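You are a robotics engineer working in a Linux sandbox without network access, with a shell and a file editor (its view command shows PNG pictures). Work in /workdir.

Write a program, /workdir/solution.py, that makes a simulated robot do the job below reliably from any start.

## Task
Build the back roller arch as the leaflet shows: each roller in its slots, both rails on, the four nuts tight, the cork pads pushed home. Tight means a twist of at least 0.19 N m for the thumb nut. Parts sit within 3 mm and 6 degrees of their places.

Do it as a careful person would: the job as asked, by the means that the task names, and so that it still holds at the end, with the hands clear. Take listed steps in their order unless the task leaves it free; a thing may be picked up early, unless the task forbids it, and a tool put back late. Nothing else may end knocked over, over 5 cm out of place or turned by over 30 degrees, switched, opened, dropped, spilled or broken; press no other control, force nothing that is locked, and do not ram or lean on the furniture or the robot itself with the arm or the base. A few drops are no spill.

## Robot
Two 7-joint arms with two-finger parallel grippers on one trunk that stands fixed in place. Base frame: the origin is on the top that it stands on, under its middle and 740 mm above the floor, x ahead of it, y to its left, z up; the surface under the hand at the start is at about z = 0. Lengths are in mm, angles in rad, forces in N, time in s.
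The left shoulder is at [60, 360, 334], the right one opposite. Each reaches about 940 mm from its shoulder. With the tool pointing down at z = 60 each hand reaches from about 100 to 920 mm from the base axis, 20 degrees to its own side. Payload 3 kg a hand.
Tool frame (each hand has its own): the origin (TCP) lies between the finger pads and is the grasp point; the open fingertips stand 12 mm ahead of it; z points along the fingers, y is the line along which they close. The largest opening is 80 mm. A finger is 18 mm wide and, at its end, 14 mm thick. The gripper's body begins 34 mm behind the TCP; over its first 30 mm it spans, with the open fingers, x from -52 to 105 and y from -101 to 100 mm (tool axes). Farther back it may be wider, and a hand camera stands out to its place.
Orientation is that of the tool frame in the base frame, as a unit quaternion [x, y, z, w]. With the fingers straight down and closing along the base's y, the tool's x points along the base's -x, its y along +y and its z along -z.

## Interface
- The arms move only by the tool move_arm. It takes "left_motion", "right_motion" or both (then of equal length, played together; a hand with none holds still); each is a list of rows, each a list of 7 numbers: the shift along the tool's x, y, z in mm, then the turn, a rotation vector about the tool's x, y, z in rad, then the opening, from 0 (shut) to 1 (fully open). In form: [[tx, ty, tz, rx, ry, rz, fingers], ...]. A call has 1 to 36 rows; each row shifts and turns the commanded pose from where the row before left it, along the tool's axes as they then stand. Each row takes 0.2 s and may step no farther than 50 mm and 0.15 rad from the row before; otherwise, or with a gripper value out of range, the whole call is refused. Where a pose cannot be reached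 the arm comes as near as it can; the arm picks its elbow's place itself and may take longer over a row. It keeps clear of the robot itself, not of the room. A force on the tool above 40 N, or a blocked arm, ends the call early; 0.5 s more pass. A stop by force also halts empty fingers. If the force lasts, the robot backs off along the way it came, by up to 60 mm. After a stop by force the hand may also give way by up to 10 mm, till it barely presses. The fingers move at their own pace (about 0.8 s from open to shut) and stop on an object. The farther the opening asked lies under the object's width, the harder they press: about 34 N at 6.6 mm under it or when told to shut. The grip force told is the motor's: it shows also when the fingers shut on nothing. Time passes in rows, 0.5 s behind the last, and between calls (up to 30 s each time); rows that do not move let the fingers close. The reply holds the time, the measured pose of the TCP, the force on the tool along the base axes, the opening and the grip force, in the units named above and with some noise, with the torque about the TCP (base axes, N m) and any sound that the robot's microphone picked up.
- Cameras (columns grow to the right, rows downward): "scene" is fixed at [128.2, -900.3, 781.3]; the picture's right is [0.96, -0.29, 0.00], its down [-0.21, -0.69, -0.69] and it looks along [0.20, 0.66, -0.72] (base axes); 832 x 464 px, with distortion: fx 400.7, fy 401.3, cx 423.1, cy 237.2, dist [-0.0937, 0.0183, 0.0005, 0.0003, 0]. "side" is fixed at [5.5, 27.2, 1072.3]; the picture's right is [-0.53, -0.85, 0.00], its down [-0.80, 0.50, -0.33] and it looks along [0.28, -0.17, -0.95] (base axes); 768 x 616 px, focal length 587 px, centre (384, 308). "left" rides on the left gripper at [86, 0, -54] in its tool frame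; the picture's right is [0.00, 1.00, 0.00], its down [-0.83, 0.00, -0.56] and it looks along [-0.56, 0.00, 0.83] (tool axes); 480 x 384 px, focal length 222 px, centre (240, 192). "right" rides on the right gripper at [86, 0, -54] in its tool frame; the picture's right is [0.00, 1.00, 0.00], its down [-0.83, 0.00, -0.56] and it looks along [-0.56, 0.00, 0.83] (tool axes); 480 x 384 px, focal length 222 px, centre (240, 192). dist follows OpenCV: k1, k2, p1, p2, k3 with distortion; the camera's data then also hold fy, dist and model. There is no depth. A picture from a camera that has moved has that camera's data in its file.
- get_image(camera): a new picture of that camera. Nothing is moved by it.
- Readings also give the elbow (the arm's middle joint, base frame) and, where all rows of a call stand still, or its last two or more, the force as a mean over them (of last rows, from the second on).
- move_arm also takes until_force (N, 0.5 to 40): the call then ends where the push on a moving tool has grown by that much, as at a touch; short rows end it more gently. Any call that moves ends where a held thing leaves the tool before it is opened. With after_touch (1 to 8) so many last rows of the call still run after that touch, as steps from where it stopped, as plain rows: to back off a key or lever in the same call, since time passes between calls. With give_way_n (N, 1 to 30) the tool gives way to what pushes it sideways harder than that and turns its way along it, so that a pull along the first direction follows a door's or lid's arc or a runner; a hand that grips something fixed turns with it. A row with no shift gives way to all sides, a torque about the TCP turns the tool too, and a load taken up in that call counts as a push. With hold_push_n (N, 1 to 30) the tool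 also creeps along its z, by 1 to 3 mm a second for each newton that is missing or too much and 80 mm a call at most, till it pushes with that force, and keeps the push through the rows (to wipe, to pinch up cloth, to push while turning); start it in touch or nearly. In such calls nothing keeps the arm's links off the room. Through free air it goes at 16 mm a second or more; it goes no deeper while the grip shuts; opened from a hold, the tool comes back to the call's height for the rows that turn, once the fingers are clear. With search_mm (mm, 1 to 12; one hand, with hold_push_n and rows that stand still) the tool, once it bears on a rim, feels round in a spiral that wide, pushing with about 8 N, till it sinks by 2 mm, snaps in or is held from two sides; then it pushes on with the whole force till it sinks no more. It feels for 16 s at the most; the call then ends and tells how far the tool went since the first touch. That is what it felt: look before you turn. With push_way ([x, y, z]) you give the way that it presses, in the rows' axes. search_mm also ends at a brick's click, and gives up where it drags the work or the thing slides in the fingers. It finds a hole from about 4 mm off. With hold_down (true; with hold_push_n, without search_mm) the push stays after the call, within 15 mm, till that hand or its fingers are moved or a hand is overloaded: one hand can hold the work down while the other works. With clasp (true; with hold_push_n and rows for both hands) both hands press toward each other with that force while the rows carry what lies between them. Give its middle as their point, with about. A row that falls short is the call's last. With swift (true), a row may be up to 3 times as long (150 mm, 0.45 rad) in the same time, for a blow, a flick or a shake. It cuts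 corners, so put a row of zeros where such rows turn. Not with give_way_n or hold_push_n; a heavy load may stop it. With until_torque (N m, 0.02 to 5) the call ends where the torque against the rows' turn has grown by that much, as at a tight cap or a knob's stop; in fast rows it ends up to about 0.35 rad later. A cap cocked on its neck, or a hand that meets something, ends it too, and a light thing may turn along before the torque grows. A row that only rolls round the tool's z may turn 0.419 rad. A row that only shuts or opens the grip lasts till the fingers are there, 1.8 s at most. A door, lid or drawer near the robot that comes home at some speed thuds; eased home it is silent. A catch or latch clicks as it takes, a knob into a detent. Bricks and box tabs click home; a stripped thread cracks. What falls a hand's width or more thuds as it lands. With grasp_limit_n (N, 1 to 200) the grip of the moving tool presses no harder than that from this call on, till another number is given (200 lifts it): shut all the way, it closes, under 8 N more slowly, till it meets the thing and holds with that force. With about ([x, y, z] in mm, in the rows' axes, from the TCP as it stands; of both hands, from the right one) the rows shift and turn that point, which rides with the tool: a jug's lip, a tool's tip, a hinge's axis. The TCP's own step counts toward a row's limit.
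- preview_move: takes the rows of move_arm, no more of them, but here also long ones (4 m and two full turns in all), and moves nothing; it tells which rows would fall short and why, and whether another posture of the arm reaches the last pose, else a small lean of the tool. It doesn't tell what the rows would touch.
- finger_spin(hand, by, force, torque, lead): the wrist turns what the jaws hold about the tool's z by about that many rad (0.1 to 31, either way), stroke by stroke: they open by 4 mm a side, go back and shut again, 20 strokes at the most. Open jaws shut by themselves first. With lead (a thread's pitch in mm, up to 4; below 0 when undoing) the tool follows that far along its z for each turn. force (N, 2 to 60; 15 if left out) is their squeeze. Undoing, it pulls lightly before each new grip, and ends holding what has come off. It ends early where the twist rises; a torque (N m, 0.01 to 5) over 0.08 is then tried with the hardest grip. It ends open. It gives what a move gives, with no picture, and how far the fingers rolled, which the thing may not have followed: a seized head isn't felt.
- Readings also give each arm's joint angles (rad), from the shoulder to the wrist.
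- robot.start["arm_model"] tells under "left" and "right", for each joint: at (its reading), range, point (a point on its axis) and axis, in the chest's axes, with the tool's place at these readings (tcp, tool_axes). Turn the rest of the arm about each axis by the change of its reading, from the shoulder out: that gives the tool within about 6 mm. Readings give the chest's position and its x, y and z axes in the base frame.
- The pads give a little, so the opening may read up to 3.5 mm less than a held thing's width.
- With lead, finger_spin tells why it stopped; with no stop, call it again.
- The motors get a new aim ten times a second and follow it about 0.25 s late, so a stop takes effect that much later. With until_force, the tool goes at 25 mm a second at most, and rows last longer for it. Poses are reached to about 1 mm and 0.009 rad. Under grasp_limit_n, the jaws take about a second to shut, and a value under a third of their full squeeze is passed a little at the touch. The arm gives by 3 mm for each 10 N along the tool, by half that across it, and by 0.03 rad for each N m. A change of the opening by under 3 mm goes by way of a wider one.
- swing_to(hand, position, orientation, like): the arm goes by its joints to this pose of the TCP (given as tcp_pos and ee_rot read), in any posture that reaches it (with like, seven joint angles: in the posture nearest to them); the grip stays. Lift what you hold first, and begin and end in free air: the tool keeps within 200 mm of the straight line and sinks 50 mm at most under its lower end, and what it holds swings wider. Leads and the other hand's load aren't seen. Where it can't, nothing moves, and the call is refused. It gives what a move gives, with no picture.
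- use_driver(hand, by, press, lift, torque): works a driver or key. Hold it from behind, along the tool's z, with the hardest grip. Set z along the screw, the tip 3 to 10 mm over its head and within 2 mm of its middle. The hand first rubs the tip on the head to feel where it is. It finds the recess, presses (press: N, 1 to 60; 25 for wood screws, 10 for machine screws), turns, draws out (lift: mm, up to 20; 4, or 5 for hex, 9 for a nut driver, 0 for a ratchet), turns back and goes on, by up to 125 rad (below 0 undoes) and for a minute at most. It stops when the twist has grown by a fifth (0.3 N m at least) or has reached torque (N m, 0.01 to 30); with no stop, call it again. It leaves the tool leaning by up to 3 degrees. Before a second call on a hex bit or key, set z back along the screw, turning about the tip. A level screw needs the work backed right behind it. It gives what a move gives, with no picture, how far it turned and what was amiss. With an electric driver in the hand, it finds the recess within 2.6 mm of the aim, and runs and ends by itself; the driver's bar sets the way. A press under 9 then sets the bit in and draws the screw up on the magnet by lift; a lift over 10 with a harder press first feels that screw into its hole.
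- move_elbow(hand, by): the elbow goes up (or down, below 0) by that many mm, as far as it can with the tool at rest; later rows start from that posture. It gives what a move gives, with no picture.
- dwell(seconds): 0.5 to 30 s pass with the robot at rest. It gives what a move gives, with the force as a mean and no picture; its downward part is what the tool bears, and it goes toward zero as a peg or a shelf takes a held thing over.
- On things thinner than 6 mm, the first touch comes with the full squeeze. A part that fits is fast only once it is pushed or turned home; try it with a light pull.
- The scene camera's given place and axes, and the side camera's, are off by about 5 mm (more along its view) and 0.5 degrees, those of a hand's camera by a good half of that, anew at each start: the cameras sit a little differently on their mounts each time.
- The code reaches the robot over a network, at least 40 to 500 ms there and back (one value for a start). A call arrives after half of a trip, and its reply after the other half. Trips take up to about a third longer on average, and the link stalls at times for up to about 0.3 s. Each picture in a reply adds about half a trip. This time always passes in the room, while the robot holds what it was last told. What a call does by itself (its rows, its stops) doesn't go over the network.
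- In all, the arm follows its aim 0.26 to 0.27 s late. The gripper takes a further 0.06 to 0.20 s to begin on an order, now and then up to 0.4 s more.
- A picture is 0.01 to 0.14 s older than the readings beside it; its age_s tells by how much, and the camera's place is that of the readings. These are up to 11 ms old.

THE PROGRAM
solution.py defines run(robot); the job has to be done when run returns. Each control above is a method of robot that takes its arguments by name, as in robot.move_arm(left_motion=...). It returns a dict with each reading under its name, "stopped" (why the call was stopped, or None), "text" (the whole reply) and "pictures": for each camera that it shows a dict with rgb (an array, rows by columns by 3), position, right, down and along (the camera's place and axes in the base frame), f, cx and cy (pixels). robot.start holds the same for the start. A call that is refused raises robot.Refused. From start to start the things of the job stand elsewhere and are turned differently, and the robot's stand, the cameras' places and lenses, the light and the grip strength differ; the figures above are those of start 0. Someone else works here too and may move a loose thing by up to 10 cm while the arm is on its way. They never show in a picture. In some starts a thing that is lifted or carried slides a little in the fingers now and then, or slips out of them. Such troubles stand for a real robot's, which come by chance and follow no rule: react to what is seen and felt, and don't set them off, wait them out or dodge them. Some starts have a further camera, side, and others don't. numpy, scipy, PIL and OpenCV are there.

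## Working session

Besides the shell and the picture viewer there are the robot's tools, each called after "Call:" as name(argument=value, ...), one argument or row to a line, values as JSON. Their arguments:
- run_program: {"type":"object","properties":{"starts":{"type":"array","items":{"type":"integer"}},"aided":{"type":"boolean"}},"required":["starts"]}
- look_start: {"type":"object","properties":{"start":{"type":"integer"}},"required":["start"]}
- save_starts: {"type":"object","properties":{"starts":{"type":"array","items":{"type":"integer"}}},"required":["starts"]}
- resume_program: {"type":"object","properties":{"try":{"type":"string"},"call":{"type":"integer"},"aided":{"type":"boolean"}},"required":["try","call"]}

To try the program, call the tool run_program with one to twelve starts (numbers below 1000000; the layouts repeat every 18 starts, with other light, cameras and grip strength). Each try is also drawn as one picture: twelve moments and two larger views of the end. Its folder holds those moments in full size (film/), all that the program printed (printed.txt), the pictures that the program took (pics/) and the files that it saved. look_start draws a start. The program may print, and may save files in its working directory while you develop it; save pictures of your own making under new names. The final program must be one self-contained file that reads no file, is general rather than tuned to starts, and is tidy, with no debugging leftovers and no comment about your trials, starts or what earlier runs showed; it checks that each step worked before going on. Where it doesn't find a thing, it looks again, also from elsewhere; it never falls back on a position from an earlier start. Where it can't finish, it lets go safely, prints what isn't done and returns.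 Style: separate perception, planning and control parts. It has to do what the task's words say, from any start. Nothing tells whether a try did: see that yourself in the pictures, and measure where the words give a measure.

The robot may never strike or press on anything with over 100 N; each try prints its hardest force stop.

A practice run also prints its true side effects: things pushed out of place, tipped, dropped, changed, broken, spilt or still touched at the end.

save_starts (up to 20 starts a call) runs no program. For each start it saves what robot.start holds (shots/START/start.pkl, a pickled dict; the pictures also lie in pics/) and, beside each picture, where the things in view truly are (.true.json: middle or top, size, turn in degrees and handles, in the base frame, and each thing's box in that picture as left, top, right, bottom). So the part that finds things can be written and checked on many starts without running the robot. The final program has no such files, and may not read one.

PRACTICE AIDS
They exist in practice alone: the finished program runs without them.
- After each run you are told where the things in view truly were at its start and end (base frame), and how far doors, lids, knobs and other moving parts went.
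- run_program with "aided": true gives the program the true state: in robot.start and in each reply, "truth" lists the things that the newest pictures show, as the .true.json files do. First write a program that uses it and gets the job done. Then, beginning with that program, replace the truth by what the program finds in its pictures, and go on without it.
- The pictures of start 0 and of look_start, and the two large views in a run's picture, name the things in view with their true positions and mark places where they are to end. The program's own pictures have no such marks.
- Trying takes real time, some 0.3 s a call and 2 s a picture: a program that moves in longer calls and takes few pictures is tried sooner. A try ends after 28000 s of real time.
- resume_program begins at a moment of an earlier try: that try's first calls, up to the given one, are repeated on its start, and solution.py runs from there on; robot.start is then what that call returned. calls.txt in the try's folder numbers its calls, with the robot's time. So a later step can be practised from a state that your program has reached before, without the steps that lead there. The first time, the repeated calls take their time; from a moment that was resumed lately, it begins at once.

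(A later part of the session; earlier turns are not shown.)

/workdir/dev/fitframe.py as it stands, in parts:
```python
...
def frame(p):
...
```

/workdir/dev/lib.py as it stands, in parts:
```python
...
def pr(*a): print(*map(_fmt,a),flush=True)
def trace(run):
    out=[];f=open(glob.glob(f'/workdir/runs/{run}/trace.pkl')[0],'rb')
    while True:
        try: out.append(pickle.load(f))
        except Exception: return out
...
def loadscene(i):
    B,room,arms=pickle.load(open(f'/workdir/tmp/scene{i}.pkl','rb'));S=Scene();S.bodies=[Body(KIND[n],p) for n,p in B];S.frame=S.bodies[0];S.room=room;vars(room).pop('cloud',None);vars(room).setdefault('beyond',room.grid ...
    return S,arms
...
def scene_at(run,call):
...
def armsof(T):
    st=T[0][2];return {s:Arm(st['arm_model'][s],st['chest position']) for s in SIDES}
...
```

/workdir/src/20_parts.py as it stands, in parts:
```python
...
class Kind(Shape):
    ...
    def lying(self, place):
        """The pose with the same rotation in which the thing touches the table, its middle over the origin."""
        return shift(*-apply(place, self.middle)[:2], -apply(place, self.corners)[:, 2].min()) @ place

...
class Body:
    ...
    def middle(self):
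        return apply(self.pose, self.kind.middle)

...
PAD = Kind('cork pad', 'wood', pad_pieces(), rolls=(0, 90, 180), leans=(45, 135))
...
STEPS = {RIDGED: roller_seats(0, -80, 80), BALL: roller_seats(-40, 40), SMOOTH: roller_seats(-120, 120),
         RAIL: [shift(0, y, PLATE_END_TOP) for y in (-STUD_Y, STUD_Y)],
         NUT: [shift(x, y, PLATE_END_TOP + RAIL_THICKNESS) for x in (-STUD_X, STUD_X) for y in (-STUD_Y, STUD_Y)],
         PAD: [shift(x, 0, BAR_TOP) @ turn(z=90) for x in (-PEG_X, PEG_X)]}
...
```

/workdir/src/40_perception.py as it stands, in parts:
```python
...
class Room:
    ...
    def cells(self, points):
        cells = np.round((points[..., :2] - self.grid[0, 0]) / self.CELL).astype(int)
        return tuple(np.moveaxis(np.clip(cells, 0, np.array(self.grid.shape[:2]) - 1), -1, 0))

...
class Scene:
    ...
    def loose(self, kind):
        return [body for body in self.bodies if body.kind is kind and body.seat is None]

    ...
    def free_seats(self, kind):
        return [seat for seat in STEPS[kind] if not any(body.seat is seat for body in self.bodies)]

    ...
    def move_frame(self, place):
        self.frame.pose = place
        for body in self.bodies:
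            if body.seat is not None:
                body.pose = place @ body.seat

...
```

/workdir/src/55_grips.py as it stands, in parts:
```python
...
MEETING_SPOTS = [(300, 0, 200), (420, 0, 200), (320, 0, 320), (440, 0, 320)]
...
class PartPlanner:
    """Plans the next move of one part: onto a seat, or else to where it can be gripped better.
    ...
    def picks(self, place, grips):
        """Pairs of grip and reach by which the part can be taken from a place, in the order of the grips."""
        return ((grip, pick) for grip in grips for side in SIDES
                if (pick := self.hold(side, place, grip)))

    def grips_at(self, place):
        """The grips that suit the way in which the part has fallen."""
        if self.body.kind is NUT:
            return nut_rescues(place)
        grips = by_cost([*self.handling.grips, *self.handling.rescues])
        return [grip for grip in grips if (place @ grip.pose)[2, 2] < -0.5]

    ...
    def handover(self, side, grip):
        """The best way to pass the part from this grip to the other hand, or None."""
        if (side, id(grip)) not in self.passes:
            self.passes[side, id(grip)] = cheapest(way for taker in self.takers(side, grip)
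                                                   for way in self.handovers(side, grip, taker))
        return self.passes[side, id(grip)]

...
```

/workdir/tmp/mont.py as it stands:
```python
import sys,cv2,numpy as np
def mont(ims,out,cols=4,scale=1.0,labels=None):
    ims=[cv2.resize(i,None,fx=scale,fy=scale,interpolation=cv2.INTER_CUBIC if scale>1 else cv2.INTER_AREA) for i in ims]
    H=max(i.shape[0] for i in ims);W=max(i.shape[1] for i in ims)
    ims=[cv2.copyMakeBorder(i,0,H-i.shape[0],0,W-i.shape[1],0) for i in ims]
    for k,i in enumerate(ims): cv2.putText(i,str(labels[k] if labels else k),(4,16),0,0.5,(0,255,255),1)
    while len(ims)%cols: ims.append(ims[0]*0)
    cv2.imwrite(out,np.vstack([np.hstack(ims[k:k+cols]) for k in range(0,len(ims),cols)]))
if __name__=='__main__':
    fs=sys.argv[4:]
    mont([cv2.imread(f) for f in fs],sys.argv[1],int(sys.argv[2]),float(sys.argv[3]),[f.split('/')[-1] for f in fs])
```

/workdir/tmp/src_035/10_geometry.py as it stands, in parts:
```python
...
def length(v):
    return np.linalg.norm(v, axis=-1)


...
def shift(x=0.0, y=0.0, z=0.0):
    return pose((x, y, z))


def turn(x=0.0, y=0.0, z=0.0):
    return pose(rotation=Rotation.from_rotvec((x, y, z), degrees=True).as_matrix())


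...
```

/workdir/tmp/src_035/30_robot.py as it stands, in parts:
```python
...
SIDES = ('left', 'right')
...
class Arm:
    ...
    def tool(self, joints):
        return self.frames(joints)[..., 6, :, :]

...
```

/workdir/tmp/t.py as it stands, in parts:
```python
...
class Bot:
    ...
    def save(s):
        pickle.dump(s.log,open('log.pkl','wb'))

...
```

```bash
cd /workdir; sed -n 1,330p src/55_grips.py
```

```text
# ======================================================================================
# Planning: how a part gets to its seat
# ======================================================================================

RAISE, RUN_UP, STAND_OFF, LEAST_GAP = 50.0, 8.0, 110.0, 1.5
DRUM_WIDTH, STUB_WIDTH, PAD_DIAGONAL = 35.0, 7.5, 38.0
SCREWING_HEIGHT, NUT_PITCHES = 57.5, (0, -20, 20, 30, -34, 40, 48, 52)
MEETING_SPOTS = [(300, 0, 200), (420, 0, 200), (320, 0, 320), (440, 0, 320)]
READY = np.array([0.3, 0.2, 0.0, 2.2, 0.0, 0.7, -0.8])
PARKED = np.array([0.45, -0.15, -1.5, 2.25, 0.0, 1.0, 0.0])

Option = namedtuple('Option', 'cost pose')
Reach = namedtuple('Reach', 'cost side tool opening backed raised')
Meeting = namedtuple('Meeting', 'cost side tool joints backed')
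Transfer = namedtuple('Transfer', 'cost body pick put seat place', defaults=3 * [None])
Shove = namedtuple('Shove', 'cost body start way')
Handover = namedtuple('Handover', 'cost body give take place')


def cheapest(plans):
    return min(filter(None, plans), key=lambda plan: plan.cost, default=None)


def by_cost(plans):
    return sorted(plans, key=lambda plan: plan.cost)


def is_steep(tool):
    return abs(tool[2, 0]) < 0.48


def backed(tool, rise=40):
    """From where the empty hand comes to a pose: straight down, and the last bit along its fingers or its pads."""
    closing = tool[:3, 1]
    return shift(*rise * UP + 20 * (-tool[:3, 2] if is_steep(tool) else unit(UP - closing[2] * closing))) @ tool


def raised(tool):
    """From where the loaded hand comes to a pose."""
    return shift(z=RAISE) @ tool


def low_grip(x, pitch, height=1.2):
    """A grip with the fingertips just over the table."""
    tool = shift(x) @ turn(y=pitch) @ DOWN @ shift(z=-4)
    return shift(z=height - hand_floor(tool, 0)) @ tool


class Handling(NamedTuple):
    width: float    # between the fingers that hold the part
    opening: float  # between those that fetch it
    release: float  # between those that leave it at its seat
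    clear: float    # over its seat, where it doesn't touch the frame yet
    caught: float   # over its seat, where it surely is in its slots or on its studs or pegs
    drop: float     # over its seat, where it is let go
    grips: list     # poses of the tool on the part
    turns: list     # those that leave the part as it is
    headings: list  # in which it can be pushed over the table
    heights: list   # at which the fingertips can push it
    ends: list = ()         # at which it can be pinched to drag it
    rescues: list = ()      # grips on its side or underside, from which it is passed to the other hand
    thickness: float = 0.0  # between the fingers that hold it by a grip on its side


def rescues(x, z, slope, depth, pitches, cost=0.0):
    """Grips on the sides and the underside of a part, about a point that lies so high over the table then."""
    return [Option(cost + abs(pitch) / 20 + abs(lean) / 5,
                   shift(x, 0, z) @ turn(y=slope) @ turn(x=roll) @ shift(z=abs(lean) / 2 - depth)
                   @ low_grip(0, pitch, 1.5) @ turn(x=lean))
            for roll in (90, 180, 270) for pitch in pitches for lean in both_ways(0, 10)]


def pad_rescues():
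    """First the grips near a pad's end, which leave room for the other hand; last the shallow and the askew ones."""
    square = [grip for x, pitch, cost in ((26, 40, 0), (-26, -33, 0), (26, 20, 7), (-26, -20, 7), (0, 0, 8))
              for grip in rescues(x, 14, 0, 13, [pitch], cost)]
    return by_cost(square + [Option(12 + 10 * bool(roll % 90) + abs(x) / 12 + back / 2 + abs(pitch) / 20,
                                    shift(x, 0, 13) @ turn(x=roll) @ turn(y=pitch) @ shift(z=back) @ DOWN)
                             for roll in np.arange(0, 360, 22.5) for x in both_ways(0, 22) for back in (1, 5, 8)
                             for pitch in both_ways(0, 20)])


FLIPS = [Option(0, turn(z=yaw)) for yaw in (0, 180)]
PUSHING = [Option(abs(tilt) / 10 + abs(lean) / 20 + (lean > 0) + yaw % 90 / 15,
                  turn(x=tilt) @ turn(y=lean) @ turn(z=yaw) @ DOWN @ shift(z=-FINGERTIP))
           for tilt in both_ways(0, 15, 30, 45) for lean in (0, -15, -35, 15)
           for yaw in (90, 270, 0, 180, 45, 135, 225, 315)]
HANDLING = {
    **dict.fromkeys(ROLLERS, Handling(
        width=13.3, opening=28, release=20, clear=34, caught=6.5, drop=1.5,
        grips=by_cost([Option(abs(pitch) / 4 + back / 3, turn(y=pitch) @ shift(z=back) @ DOWN)
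                       for pitch in both_ways(0, 4, 8) for back in (0, 6)]
                      + [Option(3 + abs(x) / 15 + abs(pitch) / 15, shift(x) @ turn(y=pitch) @ shift(z=4) @ DOWN)
                         for x in both_ways(35, 72) for pitch in both_ways(0, 20) if x * pitch > -1000]),
        turns=by_cost(Option(abs(roll) / 15, turn(x=roll) @ flip.pose)
                      for roll in both_ways(0, 8, 16, 24) for flip in FLIPS),
        headings=[0, 180], heights=[8], ends=[(x, 0, 0) for x in both_ways(68)])),
    RAIL: Handling(
        width=17.7, opening=28, release=24, clear=26, caught=15.5, drop=12,
        grips=by_cost(Option(abs(roll) / 4 + abs(x) / 30 + back / 6,
                             shift(x, 0, arch(x) + RAIL_THICKNESS / 2) @ turn(x=roll) @ shift(z=back) @ DOWN)
                      for x in both_ways(22, 60) for roll in both_ways(0, 6, 11, 16, 21) for back in (3.5, 6.5)
                      if abs(x) < 30 or not roll),
        turns=FLIPS, headings=[0, 180], heights=[2.5, 17, 27], ends=[(x, 0, 3) for x in both_ways(170)], thickness=6.5,
        rescues=by_cost(grip for x in both_ways(55, 90) for grip in rescues(
            x, arch(x) + RAIL_THICKNESS / 2, 0.237 * x, 9, (0, 20, -20, 40), abs(x) / 18 - 3))),
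    NUT: Handling(
        width=25.2, opening=40, release=32, clear=18, caught=11, drop=9,
        grips=by_cost(Option(abs(pitch) / 10, low_grip(min(pitch / 6, 6), pitch)) for pitch in NUT_PITCHES),
        turns=by_cost(Option(3 * bool(k % 3), turn(z=35 * k)) for k in range(72)),
        headings=list(range(0, 360, 45)), heights=[4]),
    PAD: Handling(
        width=33.4, opening=46, release=39, clear=16, caught=6.5, drop=4,
        grips=by_cost([Option(abs(pitch) / 4 + height / 5, low_grip(0, pitch, height))
                       for pitch in both_ways(0, 7) for height in (2, 6)]
                      + [Option(1 + abs(pitch) / 10 + abs(x) / 15, low_grip(x, pitch))
                         for x in both_ways(0, 24) for pitch in (0, -20, 20, 40) if x or pitch]),
        turns=FLIPS, headings=[0, 90, 180, 270], heights=[4], ends=[(x, 0, 14) for x in both_ways(34)], thickness=27.6,
        rescues=pad_rescues())}


def grip_width(kind, grip):
    """How far apart the fingers are when they hold a part, with the tool at this pose on it."""
    handling = HANDLING[kind]
    if kind in ROLLERS and abs(grip[0, 3]) > 20:
        return DRUM_WIDTH if abs(grip[0, 3]) < 55 else STUB_WIDTH
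    return handling.thickness if handling.rescues and abs(grip[2, 1]) > 0.7 else handling.width


def is_askew(kind, grip):
    """Whether the fingers meet a nut or a pad at a slant, so that it may turn between them."""
    slant = abs(grip[2, 1])
    return slant > 0.3 and (kind is NUT or (kind is PAD and slant < 0.95))


def opening_for(kind, grip):
    width = PAD_DIAGONAL if kind is PAD and is_askew(kind, grip) else grip_width(kind, grip)
    return HANDLING[kind].opening - HANDLING[kind].width + width


def is_held(kind, in_hand, gap):
    """Whether the gap between the fingers fits a part at this pose in them."""
    grip = inverse(in_hand)
    return gap > NUT_HEIGHT / 3 if is_askew(kind, grip) else abs(gap - grip_width(kind, grip)) < 3


def suits_seat(kind, grip):
    """Whether a part can be built in by a grip: a nut has to be held straight, a roller by its middle."""
    return angle(grip.pose[:3, 2], -UP) < 1 if kind is NUT else grip_width(kind, grip.pose) == HANDLING[kind].width


def needs_handover(kind, grip):
    return bool(HANDLING[kind].rescues) and grip.pose[2, 2] > -0.5 and not is_askew(kind, grip.pose)


def way_down(kind, in_hand):
    """The pose in which a part in an odd grip can be laid on the table: a nut as upright as can be, others flat."""
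    places = [turn(y=pitch) @ DOWN @ in_hand for pitch in range(-32, 49, 2)]
    place = kind.lying(max(places, key=lambda place: place[2, 2] if kind is NUT else -abs(place[2, 0])))
    return shift(z=max(0, 1.2 - hand_floor(place @ inverse(in_hand), 0))) @ place


def nut_rescues(place):
    """Grips on a nut that lies at a place in any way, first those by which it can be turned farthest upright."""
    knurl, lowest = apply(place, (0, 0, 10)), max(0, apply(place, NUT.corners)[:, 2].min())
    floor, grips = shift(*knurl[:2], lowest) @ turn(z=heading(NUT.levelled(place))), []
    skews = both_ways(0, 15, 40, 65, 90) if abs(place[2, 2]) < 0.98 else (0,)
    for yaw, skew, pitch, height in itertools.product((90, -90), skews, NUT_PITCHES, (1.2, 3.5)):
        grip = inverse(place) @ floor @ turn(z=yaw + skew) @ low_grip(0, pitch, height)
        tilt = angle(way_down(NUT, inverse(grip))[:3, 2], UP)
        regrips = (tilt > 22) + (tilt > 102) + (15 < abs(skew) < 90)
        grips.append(Option(5 * regrips + tilt / 12 + abs(pitch) / 40 + height / 2, grip))
    return by_cost(grips)


def hands_gap(a, b, opening):
    """How far apart two hands at these tool poses are."""
    hand = hand_shape(opening)
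    return hand.gaps(apply(inverse(a) @ b, hand.sparse)).min()


class PartPlanner:
    """Plans the next move of one part: onto a seat, or else to where it can be gripped better.

    Tool poses near those that failed before cost extra, so that a new try differs from the last.
    """
    DISTANCES = range(20, 300, 20)

    def __init__(self, scene, arms, failures, body, seats=(), ignored=()):
        self.scene, self.arms, self.failures, self.body, self.seats = scene, arms, failures, body, seats
        self.handling, self.obstacles = HANDLING.get(body.kind), Obstacles(scene.clouds(body, *ignored))
        self.others, self.seatings, self.passes = scene.others(body, *ignored), {}, {}

    def arm_planner(self, side):
        return ArmPlanner(self.arms[side], READY, self.obstacles, self.arms[OTHER[side]], PARKED)

    def mistrust(self, side, tool):
        return sum(3 + 3 * (turned < 4) for other in self.failures[side]
                   for distance, turned in [difference(tool, other)] if distance < 4)

    def reach(self, side, tool, cost, opening=0):
        """The postures with which one arm comes to a tool pose and leaves it, or None."""
        planner, postures = self.arm_planner(side), []
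        amid = planner.posture(between(tool, between(backed(tool), raised(tool), 0.5), 0.6), pull=0.1)
        for end in (tool, backed(tool), raised(tool)):
            found = amid and planner.posture(end, amid[0], within=0.6, pull=3)
            if not found:
                return None
            postures.append(found[0])
        cost += max(amid[1], *planner.strain(np.array(postures))) + self.mistrust(side, tool)
        return Reach(cost, side, tool, opening, *postures[1:])

    def crowding(self, poses):
        """The cost of the hand's least gap at these pairs of tool pose and opening; None if there is no room."""
        gap = 10.0
        for tool, opening in poses:
            if hand_floor(tool, opening) < 0.9 or (gap := self.obstacles.hand_gap(tool, opening, gap)) < LEAST_GAP:
                return None
        return 10 / gap - 1

    def hold(self, side, place, grip, opening=None):
        """The best way for an arm to hold the part by a grip while the part is at a place, or None."""
        best, kind = None, self.body.kind
        opening, width = opening or opening_for(kind, grip.pose), grip_width(kind, grip.pose)
        between_drums = kind in ROLLERS and width != DRUM_WIDTH
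        if length(place[:2, 3] - self.arms[side].shoulder[:2]) > 1000:
            return None
        for cost, twist in self.handling.turns:
            if best and best.cost < cost + 0.8:
                break
            tool = place @ twist @ grip.pose
            if (between_drums and not is_steep(tool)) or self.crowding([(tool, opening)]) is None:
                continue
            crowding = self.crowding([(tool, opening), (tool @ shift(z=-10), opening)]
                                     + [(backed(tool, up), opening) for up in (0, 12, 40)]
                                     + [(shift(z=up) @ tool, width) for up in (12, 30, RAISE)])
            if crowding is not None and not (best and best.cost < cost + crowding + 0.3):
                best = cheapest([best, self.reach(side, tool, cost + crowding, opening)])
        return best

    def picks(self, place, grips):
        """Pairs of grip and reach by which the part can be taken from a place, in the order of the grips."""
        return ((grip, pick) for grip in grips for side in SIDES
                if (pick := self.hold(side, place, grip)))

    def grips_at(self, place):
        """The grips that suit the way in which the part has fallen."""
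        if self.body.kind is NUT:
            return nut_rescues(place)
        grips = by_cost([*self.handling.grips, *self.handling.rescues])
        return [grip for grip in grips if (place @ grip.pose)[2, 2] < -0.5]

    def put(self, side, grip, seat):
        """The best way for an arm to bring the part to a seat, or None. A nut needs room to be turned there."""
        put = self.hold(side, shift(z=self.handling.drop) @ self.scene.frame.pose @ seat, grip, self.handling.release)
        if not put or self.body.kind is not NUT:
            return put
        back, on = self.arm_planner(side).free_roll(put.raised, RAISE)
        return put._replace(cost=put.cost + 6 / (on - back)) if on - back > 0.7 else None

    def seating(self, side, grip):
        """The best way to a seat for the part in this grip, with that seat, or None."""
        if (side, id(grip)) not in self.seatings:
            seats = self.seats if suits_seat(self.body.kind, grip) else ()
            pairs = [(put, seat) for seat in seats if (put := self.put(side, grip, seat))]
            self.seatings[side, id(grip)] = min(pairs, key=lambda pair: pair[0].cost, default=None)
        return self.seatings[side, id(grip)]

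    def direct(self, place):
        """The best transfer from a place straight to a seat, or None."""
        best = None
        for grip, side in itertools.product(self.handling.grips, SIDES):
            if (not best or grip.cost + 0.8 < best.cost) and (seating := self.seating(side, grip)):
                cost = grip.cost + seating[0].cost
                if (not best or cost < best.cost) and (pick := self.hold(side, place, grip)):
                    best = cheapest([best, Transfer(cost + pick.cost, self.body, pick, *seating)])
        return best

    def room_around(self, place):
        """How far the part would lie from everything else, up to a few centimetres."""
        points = apply(place, self.body.kind.sparse)
        return min(self.obstacles.gaps(points).min(),
                   *(length(points[:, :2] - arm.shoulder[:2]).min() - BASE_RADIUS for arm in self.arms.values()))

    def free_places(self, sides, rest):
        """Open places on the table for the part at this rest, first those that are handiest for these arms."""
        kind, room = self.body.kind, self.scene.room
        spots = room.grid[::5, ::5][room.bare[::5, ::5]]
        costs = length(spots - self.body.middle[:2]) / 400
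        for z, reach in ((15, 70), (70, 110)):
            costs -= self.obstacles.gaps(np.c_[spots, np.full(len(spots), z)], reach) / 20
        for side in sides:
            costs += ((length(spots - self.arms[side].shoulder[:2]) - 500) / 170) ** 4
        tried = []
        for spot in spots[np.argsort(costs)]:
            if len(tried) < 40 and all(length(spot - other) > 55 for other in tried):
                tried.append(spot)
                for yaw in range(0, rest.span, 30):
                    place = shift(*spot) @ turn(z=yaw) @ rest.pose
                    if (room.is_bare(apply(place, kind.sparse))
                            and all(self.room_around(shift(z=up) @ place) > 20 for up in (0, 35, 70, 105))):
                        yield place

    def staging(self, side, grip, keep_free=None):
        """The best transfer, once the part is in this grip, to a place from which it can go on, or None.

        The place is to lie well away from the points in keep_free.
        """
        seaters = [seating[0] for either in SIDES for other in self.handling.grips[:4]
                   if (seating := self.seating(either, other))]
        found = []
        for place in self.free_places({side, cheapest(seaters).side if seaters else side}, self.body.kind.rest):
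            if keep_free is not None and cKDTree(keep_free).query(apply(place, self.body.kind.sparse))[0].min() < 130:
                continue
            put = self.hold(side, shift(z=3) @ place, grip)
            onward = put and (self.direct(place) if self.seats else put)
            if onward:
                found.append(Transfer(5 + put.cost + onward.cost, self.body, None, put, None, place))
            if len(found) >= 6:
                break
        return cheapest(found)

    def aside(self, keep_free=None):
        """The best transfer from where the part lies to another place on the table, or None."""
        picks = list(itertools.islice(self.picks(self.body.pose, self.handling.grips), 4))
        grip, pick = min(picks, key=lambda pair: pair[0].cost + pair[1].cost, default=(None, None))
        move = pick and self.staging(pick.side, grip, keep_free)
        return move and move._replace(cost=move.cost + grip.cost + pick.cost, pick=pick)
```

```bash
cd /workdir; sed -n 330,600p src/55_grips.py
```

```text
        return move and move._replace(cost=move.cost + grip.cost + pick.cost, pick=pick)

    def meeting(self, side, tool, other_joints=PARKED):
        """An arm's postures at a tool pose in the air and drawn back from it, clear of the other arm, or None."""
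        if min(self.obstacles.hand_gap(tool, WIDEST), hand_floor(tool, WIDEST)) < FAR:
            return None
        planner = ArmPlanner(self.arms[side], READY, self.obstacles, self.arms[OTHER[side]], other_joints)
        back = planner.posture(tool @ shift(z=-STAND_OFF), pull=0.1)
        there = back and self.arm_planner(side).posture(tool, back[0], within=0.7, pull=3)
        if not there:
            return None
        cost = max(back[1], planner.strain(there[0])) + 60 / planner.arm_gaps(back[0][None])[0] - 2
        return Meeting(cost + self.mistrust(side, tool), side, tool, there[0], back[0])

    def takers(self, side, grip):
        """The other hand's best grips that are a quarter turn nearer to the part's top and leave room for this one."""
        options, from_below = [], grip.pose[2, 2] > 0.5
        from_side = [one for one in self.handling.rescues if abs(one.pose[2, 2]) < 0.1]
        for other, flip in itertools.product(from_side if from_below else self.handling.grips, FLIPS):
            taker = flip.pose @ other.pose
            gap = min(hands_gap(grip.pose @ shift(z=-mine), taker @ shift(z=-its), self.handling.opening)
                      for mine, its in ((0, 0), (40, 0), (0, 40)))
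            if gap > 22:
                seating = not from_below and self.seating(OTHER[side], other)
                options.append(Option(other.cost + 150 / gap + min(seating[0].cost if seating else 3, 3), taker))
        return by_cost(options)[:6]

    def handovers(self, side, grip, taker):
        """Ways to pass the part between two grips, with both hands pointing inwards, ahead and down."""
        mine, its = grip.pose[:3, 2], taker.pose[:3, 2]
        up, leftwards = -unit(mine + its), unit(its - mine) * (1 if side == 'left' else -1)
        centred = inverse(pose(between(grip.pose, taker.pose, 0.5)[:3, 3],
                               np.column_stack([np.cross(leftwards, up), leftwards, up])))
        for spot, lean, yaw in itertools.product(MEETING_SPOTS, (0, 25, 50), (0, -25, 25)):
            place = shift(*spot) @ turn(z=yaw) @ turn(y=-lean) @ centred
            give = self.room_around(place) >= FAR and self.meeting(side, place @ grip.pose)
            take = give and self.meeting(OTHER[side], place @ taker.pose, give.joints)
            give = take and self.meeting(side, place @ grip.pose, take.joints)
            part = as_balls(apply(place, self.body.kind.sparse))
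            if give and all(ball_gaps(part, self.arm_planner(one.side).robot_balls(one.joints)) > 50
                            for one in (give, take)):
                yield Handover(taker.cost + give.cost + take.cost + spot[2] / 100, self.body, give, take, place)

    def handover(self, side, grip):
        """The best way to pass the part from this grip to the other hand, or None."""
        if (side, id(grip)) not in self.passes:
            self.passes[side, id(grip)] = cheapest(way for taker in self.takers(side, grip)
                                                   for way in self.handovers(side, grip, taker))
        return self.passes[side, id(grip)]

    def rescue(self, place):
        """The best way to pick the part up from a place where it has fallen, with no plan yet for after, or None."""
        best = None
        for grip, pick in itertools.islice(self.picks(place, self.grips_at(place)), 6):
            cost = 10 + grip.cost + pick.cost / 2
            if needs_handover(self.body.kind, grip):
                if best and best.cost < cost + 5:
                    continue
                cost += handover.cost / 3 if (handover := self.handover(pick.side, grip)) else 12
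            best = cheapest([best, Transfer(cost, self.body, pick)])
        return best

    def tumble(self, side, grip):
        """The best transfer that lays the part down, though not upright, where it is easy to pick up, or None."""
        found = []
        for place in self.free_places({side}, Rest(way_down(self.body.kind, inverse(grip.pose)), 360)):
            put = self.hold(side, shift(z=3) @ place, grip)
            if put and (onward := self.rescue(self.body.kind.settled(place))):
                found.append(Transfer(put.cost + onward.cost, self.body, None, put, None, place))
            if len(found) >= 8:
                break
        return cheapest(found)

    def pushes(self, direction):
        """Tool poses from which the shut fingertips can push the part in a direction, the plainest first."""
        cloud, facing = self.body.cloud, turn(z=np.degrees(np.arctan2(direction[1], direction[0])))
        behind = self.body.middle - (self.body.kind.radius + 60) * direction
        for cost, (attitude, height) in by_cost(Option(cost + height / 6, (attitude, height))
                                                for cost, attitude in PUSHING for height in self.handling.heights):
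            tool = shift(*behind[:2], height - hand_floor(attitude, 0)) @ facing @ attitude
            for _ in range(25):
                local = apply(inverse(tool), cloud)
                gaps = hand_shape(0).gaps(local)
                tool = shift(*gaps.min() * direction) @ tool
                if gaps.min() < 0.3:
                    touch = np.argmin(gaps)
                    off_centre = abs(np.cross(cloud[touch] - self.body.middle, direction)[2])
                    if local[touch, 2] > -20 and (self.body.kind is not NUT or off_centre <= 3):
                        yield Option(cost, shift(*-RUN_UP * direction) @ tool)
                    break

    def pinches(self):
        """Tool poses in which the fingers have room to pinch an end of the part, the plainest first."""
        found = []
        for end, flip, pitch, lean in itertools.product(self.handling.ends, FLIPS, (0, 20, -20, 40), both_ways(0, 10)):
            tool = (shift(*apply(self.body.pose, end)) @ turn(z=heading(self.body.pose)) @ flip.pose
                    @ turn(y=pitch) @ turn(x=lean) @ DOWN @ shift(z=-5))
            tool = shift(z=max(0, 1.2 - hand_floor(tool, self.handling.opening))) @ tool
            crowding = self.crowding([(shift(z=up) @ tool, self.handling.opening) for up in (0, 20, RAISE)])
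            if crowding is not None and apply(inverse(tool) @ self.body.pose, end)[2] < FINGERTIP - 1:
                found.append(Option(4 + abs(pitch) / 20 + abs(lean) / 5 + crowding, tool))
        return by_cost(found)

    def cost_from(self, place):
        """What it would cost to get the part from a place to a seat, if need be by way of another place."""
        if self.body.has_fallen:
            grips = self.grips_at(place)
        elif onward := self.direct(place):
            return onward.cost
        else:
            grips = () if self.body.kind is RAIL else self.handling.grips
        return next((10 + grip.cost + pick.cost for grip, pick in self.picks(place, grips)), np.inf)

    def can_slide_to(self, place):
        """Whether the part has room at a place; it may go on touching things if it does so now."""
        points = apply(place, self.body.kind.sparse)
        if not self.scene.room.is_on_table(points):
            return False
        room = self.room_around(place)
        return room > 5 or (room > self.room_around(self.body.pose) - 2 and self.scene.room.is_free(points)
                            and all(other.gaps(points).min() > -2.5 for other in self.others))

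    def shoves(self, direction, starts, opening, worth):
        """Ever cheaper ways to slide the part in a direction, to places from which it costs less than worth."""
        places = {distance: shift(*distance * direction) @ self.body.pose for distance in self.DISTANCES}
        distances = list(itertools.takewhile(lambda distance: self.can_slide_to(places[distance]), places))
        onward = lru_cache(None)(lambda distance: self.cost_from(places[distance]))
        least, lowest = np.inf, np.inf
        for cost, start in starts if distances else ():
            if cost > lowest + 2:
                return
            crowding = self.crowding([(start, 0), (raised(start), 0)])
            firsts = [first for side in SIDES
                      if crowding is not None and (first := self.reach(side, start, cost, opening))]
            for distance in distances if firsts else ():
                end = shift(*(distance + RUN_UP) * direction) @ start
                here = self.crowding([(shift(*-10 * direction) @ end, 0), (end, opening), (raised(end), opening)])
                if here is None:
                    break
                crowding = max(crowding, here)
                for first in firsts:
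                    total = 4 + distance / 50 + (first.cost + crowding) / 2 + 10 * (self.body.kind in ROLLERS)
                    if total + 2 < least and onward(distance) < min(worth, least - total):
                        last = self.reach(first.side, end, 0)
                        if last and np.abs(first.raised - last.raised).max() < 1:
                            total += onward(distance) + last.cost / 4
                            least, lowest = min(least, total), min(lowest, first.cost + crowding)
                            yield Shove(total, self.body, first, distance * direction)

    def shove(self):
        """The best push or drag along the table after which the part can be fetched, or None."""
        def direction(yaw):
            return turn(z=heading(self.body.pose) + yaw)[:3, 0]

        worth = self.cost_from(self.body.pose) - 3
        best = cheapest(way for yaw in self.handling.headings
                        for way in self.shoves(direction(yaw), self.pushes(direction(yaw)), 0, worth))
        if (not best or best.cost > 20) and (pinches := self.pinches()):
            best = cheapest([best] + [way for yaw in (180, *both_ways(0, 10, 40, 90, 140, 170))
                                      for way in self.shoves(direction(yaw), pinches, self.handling.opening, worth)])
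        return best

    def press(self, spot):
        """The best way to press the shut fingertips down at a pose on the part, or None."""
        best = None
        for pitch, yaw in itertools.product((0, -12, 12, 25), range(0, 360, 90)):
            tool = turn(z=yaw) @ turn(y=pitch) @ DOWN @ shift(z=-FINGERTIP)
            tool = spot @ shift(z=-hand_floor(tool, 0)) @ tool
            crowding = self.crowding([(shift(z=up) @ tool, 0) for up in (0, 20, RAISE)])
            for side in SIDES if crowding is not None else ():
                best = cheapest([best, self.reach(side, tool, abs(pitch) / 4 + crowding)])
        return best


class FramePlanner(PartPlanner):
    """Plans to drag the whole frame by its middle roller, away from a part that has fallen too close to it."""
    DISTANCES = (20, 40, 70, 100, 140)

    def __init__(self, scene, arms, failures, kind):
        self.kind, self.built_in = kind, [body for body in scene.bodies if body.seat is not None]
        super().__init__(scene, arms, failures, scene.frame, ignored=self.built_in)

    def cost_from(self, place):
        """What it would cost to fetch the part with the frame at a place."""
        home = self.body.pose
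        self.scene.move_frame(place)
        plan = plan_fetch(self.scene, self.arms, self.failures, self.kind)
        self.scene.move_frame(home)
        return plan.cost if plan else np.inf

    def drag(self, worth):
        """A drag after which it costs less than worth to fetch the part, or None, as when the part would ride along."""
        pinches = [Option(cost, body.pose @ twist @ DOWN) for body in self.built_in if body.seat is MIDDLE_SEAT
                   for cost, twist in HANDLING[body.kind].turns[:6]]
        part = min(self.scene.loose(self.kind), key=lambda body: length(body.middle - self.body.middle))
        if self.scene.lies_on_frame(part) and part.cloud[:, 2].min() > 5:
            return None
        away = unit(min(self.body.cloud, key=lambda point: length(point - part.middle)) - part.middle)
        directions = [turn(z=heading(self.body.pose) + yaw)[:3, 0] for yaw in range(0, 360, 45)]
        for direction in sorted(directions, key=lambda direction: -dot(direction, away))[:5]:
            if best := cheapest(self.shoves(direction, pinches, HANDLING[RIDGED].release, worth)):
                return best
        return None


def plan_move(scene, arms, failures, kind):
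    """The next move towards filling a seat with a loose part of this kind, or None."""
    best = plan_fetch(scene, arms, failures, kind)
    if not best or best.cost > 30:
        best = cheapest([best, FramePlanner(scene, arms, failures, kind).drag(best.cost if best else np.inf)])
    return best


def plan_fetch(scene, arms, failures, kind):
    """The same, with the frame left where it is. A part that has fallen onto the frame comes first."""
    seats = scene.free_seats(kind)
    parts = list(filter(scene.lies_on_frame, scene.loose(kind))) or scene.loose(kind)
    planners = [PartPlanner(scene, arms, failures, body, seats) for body in parts]
    best = cheapest(planner.direct(planner.body.pose) for planner in planners)
    for planner in planners:
        if not best or best.cost > 13:
            best = cheapest([best, planner.aside()])
    for planner in planners:
        if (not best or best.cost > 13) and planner.body.has_fallen:
            best = cheapest([best, planner.rescue(planner.body.pose)])
    for planner in planners:
        if not best or best.cost > (24 if planner.body.has_fallen else 14):
            best = cheapest([best, planner.shove()])
    if not best or best.cost > 24:
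        best = cheapest([best] + [plan_clearing(scene, arms, failures, body, seats) for body in parts])
    return best


def plan_onward(scene, arms, failures, load):
    """The move for a part that is in hand already: to a seat, to the other hand or to the table, or None."""
    side, body, in_hand = load
    seats = scene.free_seats(body.kind) if body.kind is scene.next_kind() else ()
    planner, grip = PartPlanner(scene, arms, failures, body, seats), Option(0, inverse(in_hand))
    if needs_handover(body.kind, grip):
        return planner.handover(side, grip) or planner.tumble(side, grip)
    if body.kind is PAD and is_askew(PAD, grip.pose):
        return planner.tumble(side, grip)
    seating = planner.seating(side, grip)
    best = seating and Transfer(seating[0].cost, body, None, *seating)
    if not best or best.cost > 6:
        best = cheapest([best, planner.staging(side, grip)])
    return best or PartPlanner(scene, arms, failures, body).staging(side, grip) or planner.tumble(side, grip)


def plan_clearing(scene, arms, failures, body, seats):
    """A move that takes another loose part out of the way of this one, or None."""
    movable = [other for kind in STEPS for other in scene.loose(kind) if other is not body]
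    planner = PartPlanner(scene, arms, failures, body, seats, ignored=movable)
    wish = cheapest([planner.direct(body.pose), planner.shove()]) or planner.aside() or planner.rescue(body.pose)
    if not wish or not movable:
        return None
    shoving = isinstance(wish, Shove)
    reach = wish.start if shoving else wish.pick
    both = np.vstack([apply(body.pose, body.kind.sparse), apply(reach.tool, hand_shape(round(reach.opening)).sparse)])
    swept = np.vstack([both + step for step in np.linspace((0, 0, 0), wish.way if shoving else RAISE * UP, 12)])
    swept = swept[swept[:, 2] < 60]
    gaps = [other.gaps(swept).min() for other in movable]
    if min(gaps) > 8:
        return None
    move = PartPlanner(scene, arms, failures, movable[np.argmin(gaps)]).aside(keep_free=swept)
    return move and move._replace(cost=move.cost + wish.cost)
```

```bash
cd /workdir/dev; grep -n "^FAR" ../src/*.py; cat > t69.py <<'E'
from lib import *
# carried paths: heights and places
pts=[];n=0
for d in sorted(glob.glob('/workdir/runs/03[0-7]*/trace.pkl')):
    run=d.split('/')[-2];T=trace(run)
    if T[0][2]['t']>1: continue
    arms=armsof(T);last=T[0][2];n+=1
    try: S=scene_at(run,0)
    except Exception: continue
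    r=S.room;dist=ndimage.distance_transform_edt(r.heights==0)*6;edge=ndimage.distance_transform_edt(r.on_table|r.beyond)*6
    for i,(nm,k,rr) in enumerate(T[1:]):
        if not isinstance(rr,dict) or 'left_tcp_pos' not in rr: continue
        if nm=='swing_to':
            s=k['hand']
            if last[s+'_gripper_force']>10 and last[s+'_finger_gap']>4:
                P=arms[s].tool(np.linspace(last[s+'_joint angles'],rr[s+'_joint angles'],21))[:,:3,3];w=length(np.diff(P,axis=0));P=(P[1:]+P[:-1])/2
                pts.append(np.c_[P,w,dist[r.cells(P)],edge[r.cells(P)],np.full(20,last[s+'_finger_gap']),np.full(20,w.sum()/(rr['t']-last['t']))])
        last=rr
P=np.vstack(pts);np.save('../tmp/carry.npy',P);w=P[:,3]
pr(n,'runs; path per run',w.sum()/n)
for name,c,bins in (('z',2,[0,80,120,160,200,250,300,400,600]),('clutter',4,[0,1,30,60,100,150,2000]),('edge',5,[0,1,50,100,150,200,2000])):
    pr(name,bins,(np.histogram(P[:,c],bins,weights=w)[0]/w.sum()*100).round(1))
im=np.zeros((900,1700,3),np.uint8)
for p in P: cv2.circle(im,(int(700-p[1]),int(800-p[0])),1,tuple(int(x) for x in cv2.applyColorMap(np.uint8([[min(255,p[2]*0.7)]]),cv2.COLORMAP_JET)[0,0]),-1)
cv2.imwrite('../tmp/m.png',cv2.resize(im,None,fx=0.6,fy=0.6,interpolation=cv2.INTER_AREA))
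E
python3 t69.py
```

```text
../src/10_geometry.py:104:FAR = 30.0
54 runs; path per run 8240.02
z [0 80 120 160 200 250 300 400 600] [ 5.1 18.2 38.9 22.6 11.8  2.5  0.9  0. ]
clutter [0 1 30 60 100 150 2000] [ 0.1  0.3  0.2  2.   5.8 91.6]
edge [0 1 50 100 150 200 2000] [ 0.7  0.5  1.6  2.3  4.6 90.2]
```

View /workdir/tmp/m.png

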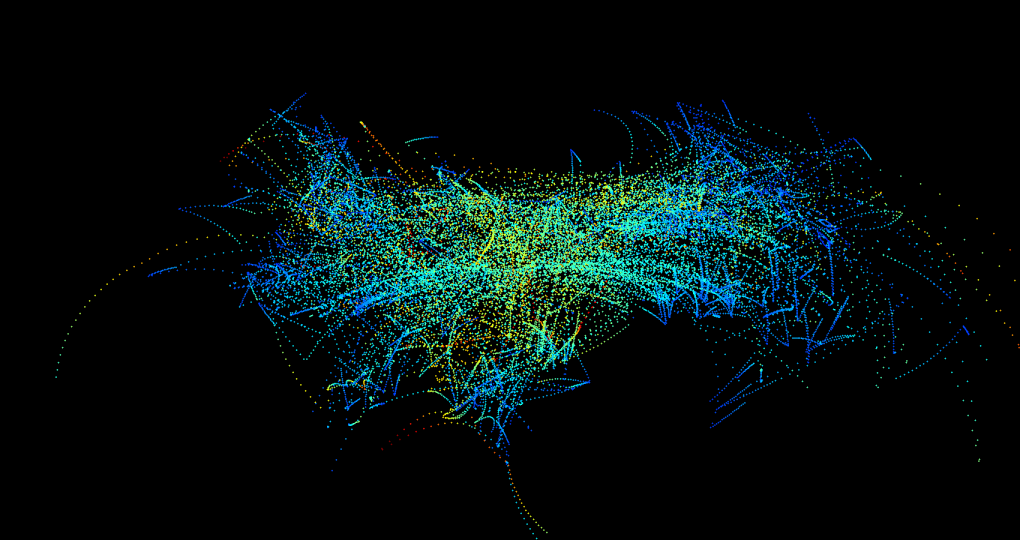

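```bash
cd /workdir/dev; grep -h "PLAN handover" ../runs/0[23]*/log.txt | cut -c1-130 | tail -30; cat > t70.py <<'E'
from lib import *
import lib
for i in (3,0,2,11):
    S,arms=loadscene(i)
    for K in STEPS:
        for b,s in zip(S.loose(K),STEPS[K][:1] if K is PAD else STEPS[K]): b.seat=s
    S.move_frame(S.frame.pose)
    b=S.loose(PAD)[0];b.pose=shift(*b.middle[:2])@turn(z=10)@PAD.lying(turn(x=90))
    P=PartPlanner(S,arms,{s:[] for s in SIDES},b,S.free_seats(PAD))
    for grip,pick in itertools.islice(P.picks(b.pose,P.grips_at(b.pose)),3):
        out=[]
        for spot in [(300,0,140),(420,0,140),(300,0,200),(420,0,200),(320,0,260),(440,0,260),(320,0,320),(440,0,320),(520,0,200)]:
            lib.MEETING_SPOTS[:]=[spot];P.passes={}
            h=P.handover(pick.side,grip);out.append(h and round(h.cost-spot[2]/100,1))
        pr(i,pick.side,grip.pose,out)
E
python3 t70.py
```

```text
258 #134 PLAN handover left <285.8 45.5 331.5|-39.4 -13.5 -42.3> <354.2 -45.5 308.5|138.7 -15.2 -41.8> 11.09
1041 #577 PLAN handover left <384.2 -6.7 337.1|17.4 -9.6 -51.4> <495.8 6.7 302.9|-166.0 -13.7 -50.7> 11.55
1426 #830 PLAN handover right <337.1 -21.4 318.2|158.1 -28.2 -49.6> <302.9 21.4 321.8|164.0 21.6 52.1> 22.39
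1762 #1031 PLAN handover right <448.4 -27.1 319.8|137.1 -22.6 -50.0> <431.6 27.1 320.2|-42.9 -22.6 -50.0> 16.71
1788 #1045 PLAN handover left <337.3 21.3 318.2|-158.1 -28.2 49.7> <302.7 -21.3 321.8|-164.2 21.5 -52.2> 22.45
1268 #582 PLAN handover right <262.3 -37.6 354.0|-169.5 13.0 -50.6> <377.7 37.6 286.0|-154.3 -28.9 45.0> 12.82
4436 #2097 PLAN handover right <302.6 -22.0 322.3|-164.2 21.5 -52.2> <337.4 22.0 317.7|-158.1 -28.2 49.7> 16.87
4469 #2111 PLAN handover left <422.7 21.3 318.2|-21.9 -28.2 -49.7> <457.3 -21.3 321.8|-15.8 21.5 52.2> 23.64
768 #448 PLAN handover left <495.7 -6.8 337.2|-17.2 9.8 -51.1> <384.3 6.8 302.8|-14.1 -13.5 50.5> 16.45
2421 #1315 PLAN handover right <448.5 -27.2 319.8|137.0 -22.8 -50.0> <431.5 27.2 320.2|-42.9 -22.7 -50.1> 16.72
2446 #1328 PLAN handover left <337.3 21.3 318.2|-158.1 -28.2 49.7> <302.7 -21.3 321.8|-164.2 21.5 -52.2> 22.45
2493 #1295 PLAN handover left <431.9 27.2 320.0|-42.9 -22.7 -50.1> <448.1 -27.2 320.0|137.1 -22.8 -50.1> 16.63
2520 #1309 PLAN handover right <422.7 -21.3 318.2|21.9 -28.2 49.7> <457.3 21.3 321.8|15.8 21.5 -52.2> 23.70
2745 #1433 PLAN handover right <337.2 -21.5 318.1|158.1 -28.3 -49.6> <302.8 21.5 321.9|164.1 21.5 52.2> 22.31
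3112 #1386 PLAN handover right <337.1 -21.3 318.1|158.2 -28.1 -49.7> <302.9 21.3 321.9|164.2 21.4 52.2> 22.40
760 #415 PLAN handover right <384.1 7.7 335.9|163.5 9.1 -46.6> <495.9 -7.7 304.1|168.6 -14.3 45.5> 15.44
1841 #132 PLAN handover left <465.4 13.0 322.3|-9.3 21.2 -52.3> <414.6 -13.0 317.7|-3.1 -28.3 49.6> 16.57
1868 #146 PLAN handover right <337.3 -21.3 318.2|158.1 -28.2 -49.7> <302.7 21.3 321.8|164.2 21.5 52.2> 22.38
3 left <-0.0 0.8 14.0|180.0 0.0 -90.0> [None None None None None None None None None]
3 right <-0.0 0.8 14.0|180.0 0.0 -90.0> [None None None None None None None None None]
3 left <-27.4 8.1 14.0|-160.0 0.0 -80.0> [None 25.80 28.20 25.40 24.40 24.80 21.10 20.10 23.50]
0 left <-28.2 3.7 14.0|-147.0 0.0 -90.0> [None None 28.80 25.50 24.40 23.20 20.90 20.40 None]
0 right <-28.2 3.7 14.0|-147.0 0.0 -90.0> [None None 30.20 25.40 27.20 23.30 19.20 19.50 None]
0 right <-28.2 8.7 14.0|-147.0 0.0 -80.0> [None None 32.30 25.90 27.40 26.80 27.40 21.70 None]
11 left <-28.2 3.7 14.0|-147.0 0.0 -90.0> [37.80 None 30.50 None 24.40 35.30 20.90 20.40 None]
11 left <-28.2 8.7 14.0|-147.0 0.0 -100.0> [None None None None None None None None None]
11 right <-28.2 8.7 14.0|-147.0 0.0 -100.0> [None None None None None None None None None]
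```

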